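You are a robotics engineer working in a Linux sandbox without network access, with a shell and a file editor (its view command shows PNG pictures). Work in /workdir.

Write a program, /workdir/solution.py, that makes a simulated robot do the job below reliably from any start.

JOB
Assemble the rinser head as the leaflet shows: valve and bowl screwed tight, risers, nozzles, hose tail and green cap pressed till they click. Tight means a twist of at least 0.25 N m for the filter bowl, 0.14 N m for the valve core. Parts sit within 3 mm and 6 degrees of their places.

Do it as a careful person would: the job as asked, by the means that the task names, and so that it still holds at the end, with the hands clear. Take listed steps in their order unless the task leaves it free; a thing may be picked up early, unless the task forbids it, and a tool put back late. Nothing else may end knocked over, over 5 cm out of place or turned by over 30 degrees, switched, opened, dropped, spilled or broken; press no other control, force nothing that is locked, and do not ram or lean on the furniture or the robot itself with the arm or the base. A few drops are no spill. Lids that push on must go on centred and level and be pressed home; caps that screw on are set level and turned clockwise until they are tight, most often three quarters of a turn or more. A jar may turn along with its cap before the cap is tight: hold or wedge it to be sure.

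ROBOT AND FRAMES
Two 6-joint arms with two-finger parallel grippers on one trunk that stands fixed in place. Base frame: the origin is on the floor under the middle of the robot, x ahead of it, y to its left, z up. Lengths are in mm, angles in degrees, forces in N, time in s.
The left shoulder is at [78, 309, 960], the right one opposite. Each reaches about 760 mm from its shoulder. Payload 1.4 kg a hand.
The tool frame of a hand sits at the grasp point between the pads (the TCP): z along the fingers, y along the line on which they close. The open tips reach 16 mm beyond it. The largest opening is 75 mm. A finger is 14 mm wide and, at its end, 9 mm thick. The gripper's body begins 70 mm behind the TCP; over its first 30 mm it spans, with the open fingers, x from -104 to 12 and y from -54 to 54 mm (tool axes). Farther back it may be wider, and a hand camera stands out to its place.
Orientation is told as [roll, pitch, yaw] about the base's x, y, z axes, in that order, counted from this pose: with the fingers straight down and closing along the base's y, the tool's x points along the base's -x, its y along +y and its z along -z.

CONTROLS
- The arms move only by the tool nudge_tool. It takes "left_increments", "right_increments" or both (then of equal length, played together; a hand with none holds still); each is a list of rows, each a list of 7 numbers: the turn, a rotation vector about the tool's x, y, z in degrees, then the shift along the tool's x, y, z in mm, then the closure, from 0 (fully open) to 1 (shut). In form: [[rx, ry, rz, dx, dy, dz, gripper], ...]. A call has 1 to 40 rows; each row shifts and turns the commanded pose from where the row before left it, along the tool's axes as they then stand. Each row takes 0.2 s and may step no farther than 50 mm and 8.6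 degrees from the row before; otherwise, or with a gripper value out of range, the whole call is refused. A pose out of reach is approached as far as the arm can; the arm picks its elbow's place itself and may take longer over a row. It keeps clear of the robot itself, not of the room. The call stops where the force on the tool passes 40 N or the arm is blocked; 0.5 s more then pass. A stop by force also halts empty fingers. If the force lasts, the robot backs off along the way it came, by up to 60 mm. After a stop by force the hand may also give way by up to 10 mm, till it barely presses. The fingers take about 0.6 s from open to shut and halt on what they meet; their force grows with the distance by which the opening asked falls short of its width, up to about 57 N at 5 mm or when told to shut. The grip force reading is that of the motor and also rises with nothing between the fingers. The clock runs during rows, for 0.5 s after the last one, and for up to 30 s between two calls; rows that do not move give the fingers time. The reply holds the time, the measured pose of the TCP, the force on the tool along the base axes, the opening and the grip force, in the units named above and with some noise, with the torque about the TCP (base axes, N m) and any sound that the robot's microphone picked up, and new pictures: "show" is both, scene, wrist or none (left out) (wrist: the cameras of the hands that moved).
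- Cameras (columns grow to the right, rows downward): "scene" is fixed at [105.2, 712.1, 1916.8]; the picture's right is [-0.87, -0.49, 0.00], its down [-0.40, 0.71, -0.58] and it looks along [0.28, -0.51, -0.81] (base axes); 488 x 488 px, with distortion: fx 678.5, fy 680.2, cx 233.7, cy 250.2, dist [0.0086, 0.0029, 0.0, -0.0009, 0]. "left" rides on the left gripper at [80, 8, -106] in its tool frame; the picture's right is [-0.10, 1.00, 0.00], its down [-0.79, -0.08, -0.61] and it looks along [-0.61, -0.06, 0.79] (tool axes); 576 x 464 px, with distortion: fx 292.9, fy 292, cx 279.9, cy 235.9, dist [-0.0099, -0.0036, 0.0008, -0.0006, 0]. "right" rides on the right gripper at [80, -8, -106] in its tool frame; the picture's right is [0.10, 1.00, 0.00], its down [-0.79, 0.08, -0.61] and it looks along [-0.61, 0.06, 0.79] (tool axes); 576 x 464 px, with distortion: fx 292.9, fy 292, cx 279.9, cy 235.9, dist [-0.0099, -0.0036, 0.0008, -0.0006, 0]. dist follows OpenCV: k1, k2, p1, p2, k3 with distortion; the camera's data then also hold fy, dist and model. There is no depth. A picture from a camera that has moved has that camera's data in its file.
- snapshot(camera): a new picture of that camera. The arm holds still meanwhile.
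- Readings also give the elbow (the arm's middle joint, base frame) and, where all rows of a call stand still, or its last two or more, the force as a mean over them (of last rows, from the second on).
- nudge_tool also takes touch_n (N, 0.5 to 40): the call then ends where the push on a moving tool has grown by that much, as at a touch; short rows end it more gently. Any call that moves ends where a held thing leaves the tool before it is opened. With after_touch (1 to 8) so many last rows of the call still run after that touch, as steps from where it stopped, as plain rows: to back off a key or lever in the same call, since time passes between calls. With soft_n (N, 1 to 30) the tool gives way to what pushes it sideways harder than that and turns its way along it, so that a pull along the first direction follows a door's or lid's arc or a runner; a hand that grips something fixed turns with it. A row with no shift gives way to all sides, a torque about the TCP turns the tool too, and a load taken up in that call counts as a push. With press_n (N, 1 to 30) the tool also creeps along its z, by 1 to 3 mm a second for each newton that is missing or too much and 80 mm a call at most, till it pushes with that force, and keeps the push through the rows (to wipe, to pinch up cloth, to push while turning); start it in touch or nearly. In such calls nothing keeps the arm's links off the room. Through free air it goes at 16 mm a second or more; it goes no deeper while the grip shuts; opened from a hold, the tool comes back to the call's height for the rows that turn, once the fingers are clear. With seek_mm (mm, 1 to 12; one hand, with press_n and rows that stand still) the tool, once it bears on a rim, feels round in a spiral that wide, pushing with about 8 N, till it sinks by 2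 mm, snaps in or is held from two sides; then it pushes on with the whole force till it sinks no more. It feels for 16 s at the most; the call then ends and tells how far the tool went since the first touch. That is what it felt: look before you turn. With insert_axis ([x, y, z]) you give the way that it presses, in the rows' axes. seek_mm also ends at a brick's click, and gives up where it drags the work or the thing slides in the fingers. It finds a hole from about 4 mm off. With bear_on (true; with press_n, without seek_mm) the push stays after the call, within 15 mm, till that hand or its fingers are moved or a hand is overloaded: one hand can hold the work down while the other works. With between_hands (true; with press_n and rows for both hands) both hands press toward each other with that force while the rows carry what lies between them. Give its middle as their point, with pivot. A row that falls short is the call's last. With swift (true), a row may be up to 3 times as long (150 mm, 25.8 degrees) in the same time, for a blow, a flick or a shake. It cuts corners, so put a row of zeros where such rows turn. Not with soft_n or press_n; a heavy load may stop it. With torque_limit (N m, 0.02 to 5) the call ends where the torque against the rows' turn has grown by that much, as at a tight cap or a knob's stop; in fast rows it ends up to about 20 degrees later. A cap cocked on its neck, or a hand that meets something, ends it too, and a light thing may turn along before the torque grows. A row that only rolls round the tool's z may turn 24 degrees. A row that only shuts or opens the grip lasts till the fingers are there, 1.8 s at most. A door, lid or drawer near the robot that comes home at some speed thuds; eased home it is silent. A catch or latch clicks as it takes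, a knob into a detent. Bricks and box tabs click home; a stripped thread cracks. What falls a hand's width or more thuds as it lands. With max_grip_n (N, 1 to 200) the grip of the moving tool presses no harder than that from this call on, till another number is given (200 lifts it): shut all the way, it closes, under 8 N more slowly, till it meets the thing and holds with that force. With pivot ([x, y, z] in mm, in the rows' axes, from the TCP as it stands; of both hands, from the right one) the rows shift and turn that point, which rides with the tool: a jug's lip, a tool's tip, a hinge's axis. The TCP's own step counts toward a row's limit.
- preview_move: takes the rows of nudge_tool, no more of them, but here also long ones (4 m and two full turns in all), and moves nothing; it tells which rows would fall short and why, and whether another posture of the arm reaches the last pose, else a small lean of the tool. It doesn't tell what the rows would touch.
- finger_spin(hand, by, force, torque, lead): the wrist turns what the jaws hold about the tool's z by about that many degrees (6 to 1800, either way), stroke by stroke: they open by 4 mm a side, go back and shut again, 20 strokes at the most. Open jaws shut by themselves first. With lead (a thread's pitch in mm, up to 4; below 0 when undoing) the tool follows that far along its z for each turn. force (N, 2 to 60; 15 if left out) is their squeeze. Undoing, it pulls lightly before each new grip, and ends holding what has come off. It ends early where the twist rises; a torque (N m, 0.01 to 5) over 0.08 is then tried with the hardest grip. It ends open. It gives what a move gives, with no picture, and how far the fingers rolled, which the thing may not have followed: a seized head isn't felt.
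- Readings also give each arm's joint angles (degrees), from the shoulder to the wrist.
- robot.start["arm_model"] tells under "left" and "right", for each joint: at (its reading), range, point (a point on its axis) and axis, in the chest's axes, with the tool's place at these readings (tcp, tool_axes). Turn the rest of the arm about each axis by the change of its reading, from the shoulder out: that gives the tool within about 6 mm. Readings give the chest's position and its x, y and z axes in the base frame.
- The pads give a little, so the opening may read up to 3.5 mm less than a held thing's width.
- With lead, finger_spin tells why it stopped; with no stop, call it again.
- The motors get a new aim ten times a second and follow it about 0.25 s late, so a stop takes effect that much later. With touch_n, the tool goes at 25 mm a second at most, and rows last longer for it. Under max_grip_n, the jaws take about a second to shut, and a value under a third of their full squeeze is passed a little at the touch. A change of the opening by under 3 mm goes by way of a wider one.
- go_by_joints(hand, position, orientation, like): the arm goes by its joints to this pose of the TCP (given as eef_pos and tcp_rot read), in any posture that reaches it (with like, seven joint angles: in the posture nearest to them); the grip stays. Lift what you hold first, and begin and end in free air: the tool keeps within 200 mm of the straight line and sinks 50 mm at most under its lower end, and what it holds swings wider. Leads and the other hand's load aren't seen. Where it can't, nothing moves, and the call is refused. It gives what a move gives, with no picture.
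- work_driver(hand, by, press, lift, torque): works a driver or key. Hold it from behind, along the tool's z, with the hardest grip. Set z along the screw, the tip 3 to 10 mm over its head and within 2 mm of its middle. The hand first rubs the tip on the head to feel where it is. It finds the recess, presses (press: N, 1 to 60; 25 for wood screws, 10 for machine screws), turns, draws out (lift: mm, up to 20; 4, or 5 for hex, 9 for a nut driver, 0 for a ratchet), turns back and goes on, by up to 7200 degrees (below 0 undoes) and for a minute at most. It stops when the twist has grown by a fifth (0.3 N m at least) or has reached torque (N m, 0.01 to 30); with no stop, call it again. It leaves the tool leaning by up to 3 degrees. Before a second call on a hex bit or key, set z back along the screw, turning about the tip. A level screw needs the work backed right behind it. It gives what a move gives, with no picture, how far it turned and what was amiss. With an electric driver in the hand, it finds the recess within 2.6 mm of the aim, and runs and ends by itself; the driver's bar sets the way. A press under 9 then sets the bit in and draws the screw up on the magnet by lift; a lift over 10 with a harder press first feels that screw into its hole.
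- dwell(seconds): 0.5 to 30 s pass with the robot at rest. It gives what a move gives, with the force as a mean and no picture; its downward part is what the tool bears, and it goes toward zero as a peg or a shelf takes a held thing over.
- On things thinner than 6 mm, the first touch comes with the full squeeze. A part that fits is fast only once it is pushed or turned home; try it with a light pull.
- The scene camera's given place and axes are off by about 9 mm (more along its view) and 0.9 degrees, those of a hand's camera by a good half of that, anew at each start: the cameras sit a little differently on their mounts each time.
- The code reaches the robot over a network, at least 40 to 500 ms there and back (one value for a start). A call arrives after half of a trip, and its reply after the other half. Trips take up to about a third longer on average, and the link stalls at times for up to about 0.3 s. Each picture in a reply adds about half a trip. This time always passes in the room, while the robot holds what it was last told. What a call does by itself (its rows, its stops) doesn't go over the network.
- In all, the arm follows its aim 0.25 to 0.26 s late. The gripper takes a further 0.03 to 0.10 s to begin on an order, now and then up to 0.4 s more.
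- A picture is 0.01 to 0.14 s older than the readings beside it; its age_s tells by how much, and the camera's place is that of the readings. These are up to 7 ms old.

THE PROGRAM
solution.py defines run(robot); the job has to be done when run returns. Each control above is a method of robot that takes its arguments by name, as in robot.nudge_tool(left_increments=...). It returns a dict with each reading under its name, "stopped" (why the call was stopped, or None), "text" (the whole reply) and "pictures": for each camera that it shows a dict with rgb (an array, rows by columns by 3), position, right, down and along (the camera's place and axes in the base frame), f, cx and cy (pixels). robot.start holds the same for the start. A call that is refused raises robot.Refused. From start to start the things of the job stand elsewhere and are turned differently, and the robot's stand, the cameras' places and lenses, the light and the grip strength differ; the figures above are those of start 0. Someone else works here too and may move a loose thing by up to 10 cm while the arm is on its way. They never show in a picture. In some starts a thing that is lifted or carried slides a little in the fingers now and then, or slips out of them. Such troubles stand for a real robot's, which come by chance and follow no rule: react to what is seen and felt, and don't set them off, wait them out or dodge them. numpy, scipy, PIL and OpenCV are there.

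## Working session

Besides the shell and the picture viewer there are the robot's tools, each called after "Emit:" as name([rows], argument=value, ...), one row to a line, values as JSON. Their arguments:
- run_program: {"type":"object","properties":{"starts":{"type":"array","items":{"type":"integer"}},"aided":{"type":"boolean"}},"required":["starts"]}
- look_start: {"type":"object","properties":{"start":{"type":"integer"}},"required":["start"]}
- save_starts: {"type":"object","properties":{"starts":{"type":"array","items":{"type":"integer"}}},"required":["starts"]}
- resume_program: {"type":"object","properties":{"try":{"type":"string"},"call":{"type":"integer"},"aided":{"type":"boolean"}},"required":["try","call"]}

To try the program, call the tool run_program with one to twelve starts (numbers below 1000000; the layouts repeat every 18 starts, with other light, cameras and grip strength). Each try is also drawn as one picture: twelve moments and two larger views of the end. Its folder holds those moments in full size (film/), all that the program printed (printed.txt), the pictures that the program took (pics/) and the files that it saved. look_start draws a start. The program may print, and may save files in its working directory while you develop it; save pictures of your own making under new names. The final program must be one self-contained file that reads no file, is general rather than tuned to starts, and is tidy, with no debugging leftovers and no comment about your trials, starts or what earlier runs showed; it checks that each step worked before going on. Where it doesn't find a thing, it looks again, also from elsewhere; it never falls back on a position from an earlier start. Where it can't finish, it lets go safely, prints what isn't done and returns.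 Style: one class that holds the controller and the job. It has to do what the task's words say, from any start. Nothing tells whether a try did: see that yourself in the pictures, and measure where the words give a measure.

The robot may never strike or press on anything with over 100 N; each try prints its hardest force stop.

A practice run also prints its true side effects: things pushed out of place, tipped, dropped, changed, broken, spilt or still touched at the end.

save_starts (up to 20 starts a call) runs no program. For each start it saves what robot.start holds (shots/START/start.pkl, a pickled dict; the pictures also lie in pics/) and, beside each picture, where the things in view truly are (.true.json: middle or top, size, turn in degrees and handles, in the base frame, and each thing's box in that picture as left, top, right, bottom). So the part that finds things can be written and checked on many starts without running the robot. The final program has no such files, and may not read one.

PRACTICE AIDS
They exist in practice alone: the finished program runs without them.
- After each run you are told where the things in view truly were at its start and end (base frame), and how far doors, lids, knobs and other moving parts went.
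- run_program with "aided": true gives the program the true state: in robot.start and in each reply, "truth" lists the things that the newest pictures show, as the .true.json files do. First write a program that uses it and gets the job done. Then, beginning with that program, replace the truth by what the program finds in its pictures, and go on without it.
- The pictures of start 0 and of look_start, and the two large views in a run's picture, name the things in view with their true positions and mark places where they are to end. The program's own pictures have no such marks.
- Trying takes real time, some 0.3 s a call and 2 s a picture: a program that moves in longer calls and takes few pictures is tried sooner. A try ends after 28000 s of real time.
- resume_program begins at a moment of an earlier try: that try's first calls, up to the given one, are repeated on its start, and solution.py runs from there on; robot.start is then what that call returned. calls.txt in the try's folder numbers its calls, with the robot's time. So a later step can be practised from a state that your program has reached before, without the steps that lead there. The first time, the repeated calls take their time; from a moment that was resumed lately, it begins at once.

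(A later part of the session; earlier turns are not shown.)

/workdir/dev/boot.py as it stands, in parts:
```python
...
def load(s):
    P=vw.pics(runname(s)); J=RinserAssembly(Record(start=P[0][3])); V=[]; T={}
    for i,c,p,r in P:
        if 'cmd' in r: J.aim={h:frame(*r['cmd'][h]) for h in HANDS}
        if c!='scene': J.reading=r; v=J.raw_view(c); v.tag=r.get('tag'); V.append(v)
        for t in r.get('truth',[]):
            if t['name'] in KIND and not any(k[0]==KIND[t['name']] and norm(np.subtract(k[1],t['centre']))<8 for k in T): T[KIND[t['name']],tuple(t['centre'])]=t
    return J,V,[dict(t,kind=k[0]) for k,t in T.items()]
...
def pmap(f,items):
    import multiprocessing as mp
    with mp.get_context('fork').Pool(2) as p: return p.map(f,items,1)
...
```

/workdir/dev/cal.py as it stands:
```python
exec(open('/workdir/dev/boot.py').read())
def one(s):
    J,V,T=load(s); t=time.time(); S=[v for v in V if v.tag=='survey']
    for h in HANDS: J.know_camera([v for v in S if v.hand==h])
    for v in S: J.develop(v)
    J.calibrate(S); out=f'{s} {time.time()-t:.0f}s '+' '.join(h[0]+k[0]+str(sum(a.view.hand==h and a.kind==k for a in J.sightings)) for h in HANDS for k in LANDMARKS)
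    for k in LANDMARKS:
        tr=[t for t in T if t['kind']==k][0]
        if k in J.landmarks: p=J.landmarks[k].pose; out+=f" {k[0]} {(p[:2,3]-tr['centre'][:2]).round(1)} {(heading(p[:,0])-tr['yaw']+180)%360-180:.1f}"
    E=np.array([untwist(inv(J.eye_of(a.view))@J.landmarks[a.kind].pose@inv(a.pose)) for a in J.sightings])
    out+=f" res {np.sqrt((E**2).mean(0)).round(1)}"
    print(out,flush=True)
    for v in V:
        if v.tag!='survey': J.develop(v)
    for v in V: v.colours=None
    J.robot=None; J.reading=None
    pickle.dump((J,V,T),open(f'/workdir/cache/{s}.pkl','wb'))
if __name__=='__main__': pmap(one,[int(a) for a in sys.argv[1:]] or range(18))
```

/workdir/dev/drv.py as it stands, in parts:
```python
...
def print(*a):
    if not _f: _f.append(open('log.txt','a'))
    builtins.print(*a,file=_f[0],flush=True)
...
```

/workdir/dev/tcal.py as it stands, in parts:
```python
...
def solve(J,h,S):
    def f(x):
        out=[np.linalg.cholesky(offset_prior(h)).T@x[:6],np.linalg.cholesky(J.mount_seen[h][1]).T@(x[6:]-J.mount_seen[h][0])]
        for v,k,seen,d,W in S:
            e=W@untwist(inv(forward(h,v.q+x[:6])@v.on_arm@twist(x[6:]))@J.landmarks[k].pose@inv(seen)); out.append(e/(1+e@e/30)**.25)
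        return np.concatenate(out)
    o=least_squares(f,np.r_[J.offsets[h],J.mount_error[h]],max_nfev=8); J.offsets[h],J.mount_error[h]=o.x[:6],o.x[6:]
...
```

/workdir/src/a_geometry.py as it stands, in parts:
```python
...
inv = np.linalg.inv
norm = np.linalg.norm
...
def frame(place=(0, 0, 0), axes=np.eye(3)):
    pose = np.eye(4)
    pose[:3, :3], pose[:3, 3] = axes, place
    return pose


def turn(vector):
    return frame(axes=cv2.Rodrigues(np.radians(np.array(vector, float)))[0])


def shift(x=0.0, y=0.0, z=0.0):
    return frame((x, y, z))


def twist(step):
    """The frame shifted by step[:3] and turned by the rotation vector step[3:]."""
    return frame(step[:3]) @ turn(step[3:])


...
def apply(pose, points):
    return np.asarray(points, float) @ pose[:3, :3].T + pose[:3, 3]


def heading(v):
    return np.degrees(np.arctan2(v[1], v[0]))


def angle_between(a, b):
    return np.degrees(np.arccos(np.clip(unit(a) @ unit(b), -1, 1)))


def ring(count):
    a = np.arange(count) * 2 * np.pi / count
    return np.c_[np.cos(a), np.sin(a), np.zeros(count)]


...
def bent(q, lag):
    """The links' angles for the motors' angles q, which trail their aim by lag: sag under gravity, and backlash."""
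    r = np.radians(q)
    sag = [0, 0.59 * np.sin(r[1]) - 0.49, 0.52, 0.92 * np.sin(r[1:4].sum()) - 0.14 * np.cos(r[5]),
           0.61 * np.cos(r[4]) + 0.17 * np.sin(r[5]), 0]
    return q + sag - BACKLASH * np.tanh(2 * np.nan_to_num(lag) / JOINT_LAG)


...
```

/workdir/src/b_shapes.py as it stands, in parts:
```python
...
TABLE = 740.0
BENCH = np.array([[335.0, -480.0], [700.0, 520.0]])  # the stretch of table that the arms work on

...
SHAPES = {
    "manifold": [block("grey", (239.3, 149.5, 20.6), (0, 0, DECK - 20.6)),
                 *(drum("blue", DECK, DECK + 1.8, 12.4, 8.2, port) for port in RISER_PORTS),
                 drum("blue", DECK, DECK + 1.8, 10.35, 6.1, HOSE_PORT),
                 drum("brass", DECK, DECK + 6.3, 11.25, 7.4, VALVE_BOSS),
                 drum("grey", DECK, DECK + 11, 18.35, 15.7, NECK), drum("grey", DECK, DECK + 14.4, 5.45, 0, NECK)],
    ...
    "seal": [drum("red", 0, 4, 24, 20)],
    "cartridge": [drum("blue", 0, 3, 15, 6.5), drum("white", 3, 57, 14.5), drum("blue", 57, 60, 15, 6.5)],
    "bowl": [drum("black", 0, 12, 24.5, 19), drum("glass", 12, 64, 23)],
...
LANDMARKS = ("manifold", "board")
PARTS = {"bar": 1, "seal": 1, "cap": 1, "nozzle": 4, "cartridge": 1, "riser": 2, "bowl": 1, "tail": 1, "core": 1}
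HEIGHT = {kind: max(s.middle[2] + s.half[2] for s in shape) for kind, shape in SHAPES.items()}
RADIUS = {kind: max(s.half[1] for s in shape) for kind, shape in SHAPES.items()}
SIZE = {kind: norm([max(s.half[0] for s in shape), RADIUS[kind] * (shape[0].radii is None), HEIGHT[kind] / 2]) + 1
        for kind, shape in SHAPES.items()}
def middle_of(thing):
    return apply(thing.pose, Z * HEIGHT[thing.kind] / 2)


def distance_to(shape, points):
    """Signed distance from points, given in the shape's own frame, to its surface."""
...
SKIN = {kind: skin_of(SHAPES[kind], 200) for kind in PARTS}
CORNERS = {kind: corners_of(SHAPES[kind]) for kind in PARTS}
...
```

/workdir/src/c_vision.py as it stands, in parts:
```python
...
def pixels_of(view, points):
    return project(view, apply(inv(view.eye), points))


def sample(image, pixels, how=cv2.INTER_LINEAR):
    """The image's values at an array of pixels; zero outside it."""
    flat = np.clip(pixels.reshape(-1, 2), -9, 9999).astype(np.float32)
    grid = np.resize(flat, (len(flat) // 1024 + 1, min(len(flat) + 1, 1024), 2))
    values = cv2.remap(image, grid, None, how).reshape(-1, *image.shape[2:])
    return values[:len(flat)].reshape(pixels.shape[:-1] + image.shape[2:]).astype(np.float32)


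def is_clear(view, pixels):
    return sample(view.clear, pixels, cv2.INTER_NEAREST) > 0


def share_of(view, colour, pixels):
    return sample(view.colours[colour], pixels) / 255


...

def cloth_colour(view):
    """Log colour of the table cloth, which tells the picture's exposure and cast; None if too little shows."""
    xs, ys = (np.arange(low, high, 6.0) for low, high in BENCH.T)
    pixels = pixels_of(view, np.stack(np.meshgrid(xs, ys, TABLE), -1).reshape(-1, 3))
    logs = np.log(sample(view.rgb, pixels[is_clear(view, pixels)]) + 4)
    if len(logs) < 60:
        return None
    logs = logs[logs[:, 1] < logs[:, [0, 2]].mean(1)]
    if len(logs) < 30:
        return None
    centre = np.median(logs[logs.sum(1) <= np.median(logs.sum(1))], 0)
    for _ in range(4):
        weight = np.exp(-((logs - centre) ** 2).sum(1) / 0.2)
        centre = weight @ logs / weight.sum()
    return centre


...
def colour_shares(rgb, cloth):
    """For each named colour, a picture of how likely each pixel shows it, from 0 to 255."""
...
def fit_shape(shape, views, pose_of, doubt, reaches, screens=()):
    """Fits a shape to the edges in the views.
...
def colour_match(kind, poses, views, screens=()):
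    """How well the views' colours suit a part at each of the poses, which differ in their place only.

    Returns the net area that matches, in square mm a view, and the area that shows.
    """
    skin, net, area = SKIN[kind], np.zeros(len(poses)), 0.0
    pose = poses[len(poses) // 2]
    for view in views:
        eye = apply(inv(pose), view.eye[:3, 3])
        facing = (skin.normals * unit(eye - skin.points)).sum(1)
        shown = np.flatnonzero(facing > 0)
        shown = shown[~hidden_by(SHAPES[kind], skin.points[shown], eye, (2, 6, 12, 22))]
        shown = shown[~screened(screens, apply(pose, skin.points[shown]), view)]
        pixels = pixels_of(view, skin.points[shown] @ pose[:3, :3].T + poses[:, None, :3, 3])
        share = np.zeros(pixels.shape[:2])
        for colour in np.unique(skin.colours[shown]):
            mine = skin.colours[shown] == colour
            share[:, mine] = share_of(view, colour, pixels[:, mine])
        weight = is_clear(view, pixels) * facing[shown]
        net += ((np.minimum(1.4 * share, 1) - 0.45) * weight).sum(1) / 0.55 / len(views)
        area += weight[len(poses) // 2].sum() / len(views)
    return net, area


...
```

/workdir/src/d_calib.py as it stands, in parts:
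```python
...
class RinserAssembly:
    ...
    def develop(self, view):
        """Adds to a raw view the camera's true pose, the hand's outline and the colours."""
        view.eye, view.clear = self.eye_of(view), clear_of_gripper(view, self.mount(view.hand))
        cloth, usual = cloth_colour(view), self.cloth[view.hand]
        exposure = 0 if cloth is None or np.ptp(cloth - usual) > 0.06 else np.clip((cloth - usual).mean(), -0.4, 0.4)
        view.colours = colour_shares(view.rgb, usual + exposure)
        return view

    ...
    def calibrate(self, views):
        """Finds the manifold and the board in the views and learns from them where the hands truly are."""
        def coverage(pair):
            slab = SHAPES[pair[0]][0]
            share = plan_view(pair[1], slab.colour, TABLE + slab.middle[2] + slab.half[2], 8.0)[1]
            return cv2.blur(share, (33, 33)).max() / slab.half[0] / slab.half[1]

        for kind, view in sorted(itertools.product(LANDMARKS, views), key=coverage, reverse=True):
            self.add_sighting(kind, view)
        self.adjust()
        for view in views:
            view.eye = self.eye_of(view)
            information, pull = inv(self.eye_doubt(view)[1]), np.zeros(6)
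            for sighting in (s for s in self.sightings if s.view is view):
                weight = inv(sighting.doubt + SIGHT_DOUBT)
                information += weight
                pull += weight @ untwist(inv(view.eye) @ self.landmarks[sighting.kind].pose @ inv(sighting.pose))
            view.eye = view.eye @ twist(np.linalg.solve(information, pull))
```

```bash
cd /workdir/src; python3 - <<'E'
s=open('a_geometry.py').read()
s=s.replace("- 0.49, 0.52, 0.92 * np.sin(r[1:4].sum()) - 0.14 * np.cos(r[5]),","- 0.49, 0.44, 0.92 * np.sin(r[1:4].sum()) - 0.14 * np.cos(r[5]) - 0.27,")
open('a_geometry.py','w').write(s)
s=open('c_vision.py').read()
s=s.replace('''def cloth_colour(''','''def over_bench(view):
    """1 where the picture shows the bench or something with the bench behind it."""
    rows, columns = np.mgrid[:view.rgb.shape[0], :view.rgb.shape[1]].astype(np.float32)
    rays = np.dstack([(columns - view.centre[0]) / view.focal[0], (rows - view.centre[1]) / view.focal[1],
                      np.ones_like(rows)]) @ view.eye[:3, :3].T
    hits = view.eye[:2, 3] + rays[..., :2] * (view.eye[2, 3] - TABLE) / np.maximum(-rays[..., 2:], 1e-3)
    return view.clear * ((hits > BENCH[0]) & (hits < BENCH[1])).all(-1).astype(np.uint8)


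def cloth_colour(''')
s=s.replace("weight = is_clear(view, pixels) * facing[shown]","weight = sample(view.bench, pixels, cv2.INTER_NEAREST) * facing[shown]")
open('c_vision.py','w').write(s)
s=open('d_calib.py').read()
s=s.replace("view.colours = colour_shares(view.rgb, usual + exposure)","view.colours, view.bench = colour_shares(view.rgb, usual + exposure), over_bench(view)")
s=s.replace('''            view.eye = view.eye @ twist(np.linalg.solve(information, pull))
''','''            view.eye = view.eye @ twist(np.linalg.solve(information, pull))
            view.bench = over_bench(view)
''')
open('d_calib.py','w').write(s)
s=open('b_shapes.py').read()
s=s.replace("BENCH = np.array([[335.0, -480.0], [700.0, 520.0]])","BENCH = np.array([[322.0, -480.0], [700.0, 540.0]])")
s=s.replace('''HEIGHT = {kind''','''KEY_COLOUR = {"bar": "blue", "seal": "red", "cap": "green", "nozzle": "yellow", "cartridge": "white", "riser": "white",
              "bowl": "glass", "tail": "brass", "core": "steel"}
TILTS = {"bar": (0,), "seal": (0,), "cap": (0, 52, 180), "nozzle": (0, 90, 122, 180), "cartridge": (0, 90),
         "riser": (0, 90), "bowl": (0, 90, 180), "tail": (0, 72, 102), "core": (0, 71, 128)}  # how each can rest
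HEIGHT = {kind''')
open('b_shapes.py','w').write(s)
E
cat > e_find.py <<'E'
    # ------------------------------------------------------------ finding the parts

    def things(self, but=()):
        return [thing for thing in [*self.landmarks.values(), *self.parts] if all(thing is not b for b in but)]

    def floor_under(self, points):
        """Height of the table, the board or the manifold under each point."""
        floor = np.full(points.shape[:-1], TABLE)
        for thing in self.landmarks.values():
            local = apply(inv(thing.pose), points)
            for solid in (s for s in SHAPES[thing.kind] if s.radii is None):
                over = (np.abs(local - solid.middle)[..., :2] < solid.half[:2] - 1).all(-1)
                floor = np.where(over, np.maximum(floor, TABLE + solid.middle[2] + solid.half[2]), floor)
        return floor

    def rested(self, kind, poses):
        """The poses, raised or lowered till the part touches what is beneath it."""
        points = CORNERS[kind] @ np.swapaxes(poses[..., :3, :3], -1, -2) + poses[..., None, :3, 3]
        poses = poses.copy()
        poses[..., 2, 3] += (self.floor_under(points) - points[..., 2]).max(-1)
        return poses

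    def likely_spots(self, kind, views, count, near=None, within=np.inf, but=()):
        """Places on the bench where the views agree on a part's colour, the likeliest first."""
        cell = 4.0
        xs, ys = (np.arange(low + 8, high - 8, cell) for low, high in BENCH.T)
        if near is not None:
            xs, ys = xs[np.abs(xs - near[0]) < within + 30], ys[np.abs(ys - near[1]) < within + 30]
        grid = np.stack(np.meshgrid(xs, ys, TABLE), -1)[:, :, 0]
        grid[..., 2] = self.floor_under(grid)
        votes = 0
        for height in {min(RADIUS[kind], HEIGHT[kind] / 2), HEIGHT[kind] / 2}:
            points, total, seen = grid + Z * height, 0, 0.5
            for view in views:
                pixels = pixels_of(view, points)
                weight = sample(view.bench, pixels, cv2.INTER_NEAREST) * (300 / norm(points - view.eye[:3, 3], axis=-1))
                total, seen = total + weight * share_of(view, COLOUR[KEY_COLOUR[kind]], pixels), seen + weight
            level = total / seen
            for thing in self.things(but):
                if thing.kind != "board":
                    level[distance_to(SHAPES[thing.kind], apply(inv(thing.pose), points)) < 4] = 0
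            votes = np.maximum(votes, level)
        votes = cv2.GaussianBlur(votes ** 2, (0, 0), (0.8 if kind == "seal" else 0.35) * SIZE[kind] / cell)
        peaks = (votes == cv2.dilate(votes, np.ones((5, 5)))) & (votes > 0.015)
        if near is not None:
            peaks &= norm(grid[..., :2] - near[:2], axis=-1) < within
        return grid[peaks][np.argsort(-votes[peaks])[:count]]

    def best_views(self, views, point, count):
        """The views that show a point and its surroundings best."""
        def worth(view):
            pixels = pixels_of(view, point + 15 * ring(8))
            return sample(view.bench, pixels, cv2.INTER_NEAREST).mean() / norm(point - view.eye[:3, 3])

        return [view for view in sorted(views, key=worth, reverse=True)[:count] if worth(view) > 0]

    def refined(self, kind, pose, views, reaches, screens, level=False):
        """A resting part's pose fitted to its edges, with a score that is about 2 at best."""
        for rounds in (reaches[:-2], reaches[-2:]):
            middle = apply(pose, Z * HEIGHT[kind] / 2)
            lean = 0.01 if level else 1.5 if kind == "bar" else 6
            fit = fit_shape(SHAPES[kind], views, lambda x: frame(middle) @ twist(x) @ frame(-middle) @ pose,
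                            [6, 6, 4 if kind == "bar" and not level else 1.2, lean, lean, 10], rounds, screens)
            pose = self.rested(kind, fit.pose) if rounds is not reaches[-2:] and kind != "bar" else fit.pose
        net, area = colour_match(kind, fit.pose[None], views, screens)
        return Record(kind=kind, pose=fit.pose, seat=None, net=net[0], quality=fit.quality,
                      score=net[0] / (area + 15) + fit.quality)

    def identify(self, kind, views, spot, but=()):
        """The pose near a spot in which a part of this kind suits the views best, or None."""
        views = self.best_views(views, spot + Z * 10, 4)
        screens = [thing for thing in self.things(but)
                   if thing.kind != "board" and norm(middle_of(thing) - spot) < SIZE[thing.kind] + SIZE[kind] + 60]
        steps = np.arange(-3, 4) * np.clip(SIZE[kind] / 8, 2.5, 6)
        places = np.array([frame(spot + [dx, dy, 0]) for dx in steps for dy in steps])
        tries = []
        for tilt in TILTS[kind] if views else ():
            yaws = range(0, 180, 6) if kind == "bar" else range(0, 360, 20) if tilt % 180 else (0,)
            for yaw in yaws[:len(yaws) // 2] if tilt and kind in ("riser", "cartridge") else yaws:
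                poses = self.rested(kind, places @ turn(Z * yaw) @ turn(Y * tilt) @ shift(z=-HEIGHT[kind] / 2))
                net = colour_match(kind, poses, views, screens)[0]
                tries.append((net.max(), tilt, poses[net.argmax()]))
        tries.sort(key=lambda attempt: -attempt[0])
        chosen = []
        for net, tilt, pose in tries:
            new = all(angle_between(pose[:3, 2], other[:3, 2]) > 45 for other in chosen)
            if new and net > 0.55 * tries[0][0] > 0 and len(chosen) < 5:
                chosen.append(pose)
        fits = []
        for pose in chosen:
            fits.append(self.refined(kind, pose, views, (8, 4, 3, 2, 1.5), screens))
            lean = angle_between(fits[-1].pose[:3, 2], Z)
            if lean < (1.5 if kind == "bar" else 6) or lean > 172:
                fits[-1] = self.refined(kind, self.levelled(fits[-1]), views, (3, 2, 1.5), screens, level=True)
        most = max([fit.net for fit in fits] + [1])
        return max(fits, key=lambda fit: fit.score + 0.5 * fit.net / most, default=None)

    def levelled(self, part):
        """A nearly upright or inverted part's pose, made exactly so."""
        axes = turn(Z * heading(part.pose[:, 0])) @ turn(X * (0 if part.pose[2, 2] > 0 else 180))
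        return self.rested(part.kind, frame(middle_of(part)) @ axes @ shift(z=-HEIGHT[part.kind] / 2))

    def search(self, kind, views, count, near=None, within=np.inf, but=()):
        """Up to so many loose parts of a kind, apart from those already known."""
        fits = [self.identify(kind, views, spot, but) for spot in
                self.likely_spots(kind, views, count + 3, near, within, but)]
        found = []
        for fit in sorted(filter(None, fits), key=lambda fit: -fit.score):
            others = [thing for thing in self.things(but) + found if thing.kind != "board"]
            points = apply(fit.pose, SKIN[kind].points)
            inside = max((np.mean(distance_to(SHAPES[o.kind], apply(inv(o.pose), points)) < 1) for o in others), default=0)
            if fit.score > 0.8 and inside < 0.12 and len(found) < count:
                found.append(fit)
        return found

E
cat > /workdir/dev/fnd.py <<'E'
exec(open('/workdir/dev/boot.py').read())
def cache(s):
    J,V,T=pickle.load(open(f'/workdir/cache/{s}.pkl','rb'))
    for v in V:
        e=v.eye; J.develop(v); v.eye=e; v.bench=over_bench(v)
    return J,V,T
def tcentre(p):
    P=apply(p.pose,CORNERS[p.kind]); return (P.min(0)+P.max(0))/2
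def report(J,T):
    out=''; sc=[]; err=[]
    for t in T:
        if t['kind'] in LANDMARKS: continue
        c=[p for p in J.parts if p.kind==t['kind'] and norm(middle_of(p)-t['centre'])<12]
        if not c: out+=f" MISS {t['kind']} {t['centre']} {t['tilt']};"; continue
        p=c[0]; p.ok=1; e=middle_of(p)-t['centre']; tilt=angle_between(p.pose[:3,2],Z); d=abs(tilt-t['tilt']); sc.append((round(float(p.score),2),p.kind)); err.append(norm(e))
        if p.kind in('riser','cartridge'): d=min(d,abs(180-tilt-t['tilt']))
        if norm(e)>3.5 or d>4: out+=f" {p.kind} e={e.round(1)} tilt {tilt:.0f}/{t['tilt']} sc {p.score:.2f};"
    for p in J.parts:
        if not hasattr(p,'ok'): out+=f" FALSE {p.kind} {middle_of(p).round()} {p.score:.2f};"
    return f"med {np.median(err):.1f} low {sorted(sc)[:2]}"+out
def one(s):
    J,V,T=cache(s); t=time.time(); S=[v for v in V if v.tag=='survey']; extra=[]
    for k,n in PARTS.items():
        f=J.search(k,S,n+1); J.parts+=f[:n]; extra+=[(k,middle_of(p).round().tolist(),round(float(p.score),2)) for p in f[n:]]
    print(s,f'{time.time()-t:.0f}s',report(J,T),extra or '',flush=True)
if __name__=='__main__': pmap(one,[int(a) for a in sys.argv[1:]] or range(18))
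E
cd ../dev; export OMP_NUM_THREADS=1 OPENBLAS_NUM_THREADS=1; python3 cal.py >/tmp/cal.txt; python3 fnd.py
```

```text
0 15s med 1.3 low [(1.18, 'core'), (1.26, 'seal')] seal e=[ 0.4 -0.9  2.6] tilt 16/0 sc 1.26; cap e=[-3.  -1.3  1.8] tilt 0/0 sc 1.77; nozzle e=[ 0.4 -1.5 -0.5] tilt 180/0 sc 1.44; nozzle e=[ 0.9 -0.6 -0.7] tilt 180/0 sc 1.59; nozzle e=[ 0.1 -0.1 -0.3] tilt 180/0 sc 1.62; nozzle e=[-0.8 -0.7 -0. ] tilt 180/0 sc 1.35; [('riser', [612.0, -368.0, 751.0], 1.08)]
1 17s med 1.4 low [(0.93, 'core'), (1.25, 'nozzle')] seal e=[ 0.2 -0.2  2.7] tilt 14/0 sc 1.28; MISS cartridge [592.0, 138.0, 779.0] 0; MISS riser [450.0, 336.0, 779.0] 0; MISS riser [629.0, 217.0, 770.0] 0; nozzle e=[-0.7  0.3 -0.2] tilt 180/0 sc 1.45; nozzle e=[ 0.4  0.3 -0.8] tilt 180/0 sc 1.45; nozzle e=[-1.3  0.6  1. ] tilt 111/90 sc 1.25; FALSE cartridge [685. 263. 756.] 0.94; FALSE riser [ 611. -268.  751.] 1.37; FALSE riser [686. 203. 749.] 1.36; [('riser', [613.0, -361.0, 749.0], 1.29)]
3 16s med 1.2 low [(1.13, 'seal'), (1.22, 'core')] seal e=[ 0.9 -0.3  3.4] tilt 16/0 sc 1.13; nozzle e=[-0.2 -0.3  0.2] tilt 180/0 sc 1.53; nozzle e=[0.3 1.1 0.3] tilt 180/0 sc 1.44; nozzle e=[-0.1  0.   0.1] tilt 180/0 sc 1.53; [('riser', [611.0, -411.0, 749.0], 1.31)]
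2 18s med 1.3 low [(1.01, 'core'), (1.41, 'cartridge')] bowl e=[ 4.5 -0.8 -2. ] tilt 0/0 sc 1.49; MISS riser [455.0, 430.0, 748.0] 90; nozzle e=[-0.1 -0.8 -0.8] tilt 180/0 sc 1.42; nozzle e=[ 0.  -0.7  0.1] tilt 180/0 sc 1.55; nozzle e=[ 0.3 -0.7  0.1] tilt 180/0 sc 1.56; nozzle e=[ 0.1 -0.8  0. ] tilt 180/0 sc 1.58; FALSE riser [ 611. -272.  751.] 1.40; [('riser', [612.0, -345.0, 750.0], 1.21), ('bowl', [644.0, -397.0, 765.0], 0.86)]
5 15s med 1.3 low [(1.09, 'seal'), (1.26, 'bowl')] seal e=[ 0.7 -0.1  3.6] tilt 16/0 sc 1.09; bowl e=[ 4.7 -0.3 -1.5] tilt 6/12 sc 1.26; nozzle e=[ 0.5  0.3 -0.5] tilt 180/0 sc 1.55; nozzle e=[-0.5  2.5  1.4] tilt 120/90 sc 1.41; nozzle e=[-0.2 -1.1  0.8] tilt 172/0 sc 1.42; nozzle e=[ 0.6  0.5 -0.5] tilt 180/0 sc 1.59; [('riser', [613.0, -443.0, 749.0], 1.32)]
4 16s med 1.8 low [(0.99, 'seal'), (1.04, 'core')] seal e=[-0.1 -2.2  2.7] tilt 10/0 sc 0.99; core e=[ 3.6  3.1 -2.1] tilt 144/0 sc 1.04; MISS riser [471.0, 301.0, 770.0] 0; nozzle e=[-1.6  0.9 -0.7] tilt 180/0 sc 1.26; nozzle e=[-1.5  0.3 -0.6] tilt 180/0 sc 1.19; nozzle e=[-1.4  0.8  0.1] tilt 180/0 sc 1.35; nozzle e=[-0.7  0.3 -1.1] tilt 180/0 sc 1.24; FALSE riser [678. -78. 751.] 1.55; [('cartridge', [684.0, -55.0, 755.0], 0.94), ('riser', [469.0, 302.0, 769.0], 1.52), ('bowl', [685.0, -460.0, 766.0], 0.82)]
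6 15s med 1.0 low [(1.02, 'core'), (1.19, 'seal')] seal e=[ 0.5 -0.7  3.6] tilt 17/0 sc 1.19; nozzle e=[-0.   0.6  0.1] tilt 180/0 sc 1.46; [('riser', [614.0, -435.0, 748.0], 1.32), ('bowl', [668.0, -469.0, 766.0], 0.8)]
7 15s med 1.7 low [(0.99, 'bowl'), (1.4, 'nozzle')] cartridge e=[ 2.5 -1.6 -1.9] tilt 0/0 sc 1.53; MISS core [390.0, -138.0, 760.0] 0; cap e=[ 1.8 -0.4  2. ] tilt 28/0 sc 1.49; nozzle e=[ 1.3 -0.2 -0.7] tilt 180/0 sc 1.42; nozzle e=[ 1.4 -1.2 -0. ] tilt 180/0 sc 1.52; nozzle e=[ 1.4 -0.7 -0.6] tilt 180/0 sc 1.40; FALSE core [363. 516. 753.] 1.06; [('cartridge', [617.0, -460.0, 754.0], 0.94), ('riser', [687.0, -122.0, 752.0], 1.54), ('core', [434.0, 524.0, 753.0], 1.04)]
8 15s med 2.6 low [(1.29, 'nozzle'), (1.31, 'tail')] MISS cartridge [371.0, 228.0, 770.0] 0; MISS core [633.0, -72.0, 760.0] 0; nozzle e=[ 2.2 -0.9 -1. ] tilt 180/0 sc 1.46; nozzle e=[ 1.6 -0.9 -0.4] tilt 180/0 sc 1.29; nozzle e=[ 2.9 -0.8 -1. ] tilt 180/0 sc 1.51; nozzle e=[ 2.2 -1.2 -0.4] tilt 180/0 sc 1.49; FALSE cartridge [ 614. -458.  757.] 0.85; FALSE core [419. 520. 756.] 1.07; [('riser', [682.0, -439.0, 748.0], 1.15), ('core', [635.0, -73.0, 759.0], 1.01)]
9 17s med 1.3 low [(1.14, 'core'), (1.36, 'cartridge')] bar e=[ 0.5  1.9 -3.2] tilt 2/0 sc 1.82; nozzle e=[-0.2  0.2 -0.7] tilt 180/0 sc 1.55; nozzle e=[ 0.1  1.1 -0.7] tilt 180/0 sc 1.37; nozzle e=[-0.1  0.4 -0.2] tilt 180/0 sc 1.57; nozzle e=[-0.3  0.1 -0.2] tilt 180/0 sc 1.39; [('riser', [689.0, 86.0, 751.0], 1.54), ('bowl', [661.0, -408.0, 765.0], 0.84)]
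10 14s med 1.2 low [(1.09, 'bowl'), (1.1, 'seal')] seal e=[ 0.6 -0.5  4.1] tilt 16/0 sc 1.10; bar e=[ 2.4  0.6 -2.9] tilt 5/5 sc 1.94; MISS riser [632.0, 240.0, 770.0] 0; nozzle e=[ 1.3 -0.1 -0.6] tilt 180/0 sc 1.39; nozzle e=[ 0.9 -0.1  0.2] tilt 180/0 sc 1.56; FALSE riser [ 612. -413.  750.] 1.37; [('riser', [633.0, 240.0, 769.0], 1.16), ('bowl', [689.0, -460.0, 764.0], 0.9)]
11 16s med 1.1 low [(1.06, 'core'), (1.15, 'seal')] seal e=[ 1.7 -1.3  2.2] tilt 14/0 sc 1.15; bar e=[ 2.2  1.1 -3.9] tilt 2/0 sc 1.85; bowl e=[ 3.6  0.4 -1.9] tilt 0/0 sc 1.46; nozzle e=[-0.1 -0.4 -0. ] tilt 180/0 sc 1.31; nozzle e=[-0.1 -0.7  0.2] tilt 165/0 sc 1.36; nozzle e=[ 1.3  0.  -0.2] tilt 180/0 sc 1.50; [('riser', [614.0, -383.0, 749.0], 1.37)]
12 15s med 1.1 low [(1.02, 'tail'), (1.18, 'core')] tail e=[-0.1 -0.  -0.3] tilt 99/90 sc 1.02; nozzle e=[ 0.9 -0.4 -0.5] tilt 180/0 sc 1.51; nozzle e=[-0.1 -1.1 -0.2] tilt 180/0 sc 1.42; nozzle e=[-0.2 -0.  -1.2] tilt 180/0 sc 1.45; [('riser', [614.0, -462.0, 748.0], 1.29), ('bowl', [644.0, -457.0, 767.0], 0.9)]
13 17s med 1.2 low [(1.0, 'seal'), (1.28, 'core')] seal e=[ 0.7 -1.1  2.4] tilt 12/0 sc 1.00; nozzle e=[-0.3 -0.6 -0.3] tilt 180/0 sc 1.47; nozzle e=[-0.6 -0.5 -0.9] tilt 180/0 sc 1.50; nozzle e=[-1.   0.3 -0.7] tilt 180/0 sc 1.58; nozzle e=[-0.7 -0.1 -0.8] tilt 180/0 sc 1.60; [('riser', [613.0, -392.0, 750.0], 1.38)]
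14 18s med 1.3 low [(0.92, 'core'), (0.97, 'seal')] seal e=[ 1.6 -0.8  3.8] tilt 16/0 sc 0.97; bowl e=[ 1.6 -2.3  0. ] tilt 6/0 sc 1.40; nozzle e=[-0.2 -0.7 -0.3] tilt 180/0 sc 1.49; nozzle e=[-0.7 -0.6  0. ] tilt 164/0 sc 1.42; nozzle e=[ 1.6 -0.6 -0.6] tilt 180/0 sc 1.60; [('cartridge', [697.0, -78.0, 772.0], 0.82), ('riser', [692.0, -63.0, 751.0], 1.39), ('bowl', [690.0, -459.0, 764.0], 0.95)]
15 15s med 1.2 low [(1.06, 'core'), (1.17, 'bowl')] nozzle e=[ 0.3  0.5 -0.7] tilt 180/0 sc 1.55; [('riser', [612.0, -403.0, 750.0], 1.26), ('bowl', [660.0, -461.0, 764.0], 0.82)]
16 16s med 1.8 low [(1.34, 'bowl'), (1.34, 'tail')] MISS core [621.0, -134.0, 760.0] 0; nozzle e=[-0.1 -0.3 -0.4] tilt 180/0 sc 1.49; nozzle e=[-0.6  0.6 -0.7] tilt 180/0 sc 1.44; nozzle e=[-0.4 -1.2 -0.4] tilt 180/0 sc 1.64; nozzle e=[-0.8 -1.2 -1.1] tilt 180/0 sc 1.52; FALSE core [508. 518. 756.] 1.00; [('cartridge', [664.0, -461.0, 755.0], 0.96), ('riser', [661.0, -462.0, 748.0], 1.42), ('bowl', [336.0, 96.0, 767.0], 1.04), ('core', [357.0, 505.0, 753.0], 0.94)]
17 15s med 1.8 low [(1.04, 'core'), (1.3, 'nozzle')] MISS riser [445.0, 108.0, 779.0] 0; nozzle e=[ 0.9  1.9 -0.7] tilt 180/0 sc 1.54; nozzle e=[ 0.4  0.7 -0.1] tilt 180/0 sc 1.34; nozzle e=[ 0.6  1.3 -1. ] tilt 180/0 sc 1.50; nozzle e=[-0.   1.5  0.3] tilt 180/0 sc 1.30; FALSE riser [ 612. -317.  749.] 1.31; [('riser', [615.0, -460.0, 748.0], 1.3), ('bowl', [644.0, -460.0, 765.0], 0.85)]
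```

```bash
cd /workdir; ls; wc -l src/*.py dev/*.py
```

```text
cache
dev
pics
runs
shots
solution.py
src
start0
v
  145 src/a_geometry.py
   28 src/a_palette.py
  179 src/b_shapes.py
  298 src/c_vision.py
  155 src/d_calib.py
  115 src/e_find.py
   35 dev/boot.py
   18 dev/cal.py
   66 dev/drv.py
   29 dev/em.py
   84 dev/fingerfit.py
   26 dev/fnd.py
   42 dev/kin.py
   51 dev/learn.py
   60 dev/mfit.py
   28 dev/shapefit.py
   40 dev/tcal.py
   24 dev/vw.py
 1423 total
```

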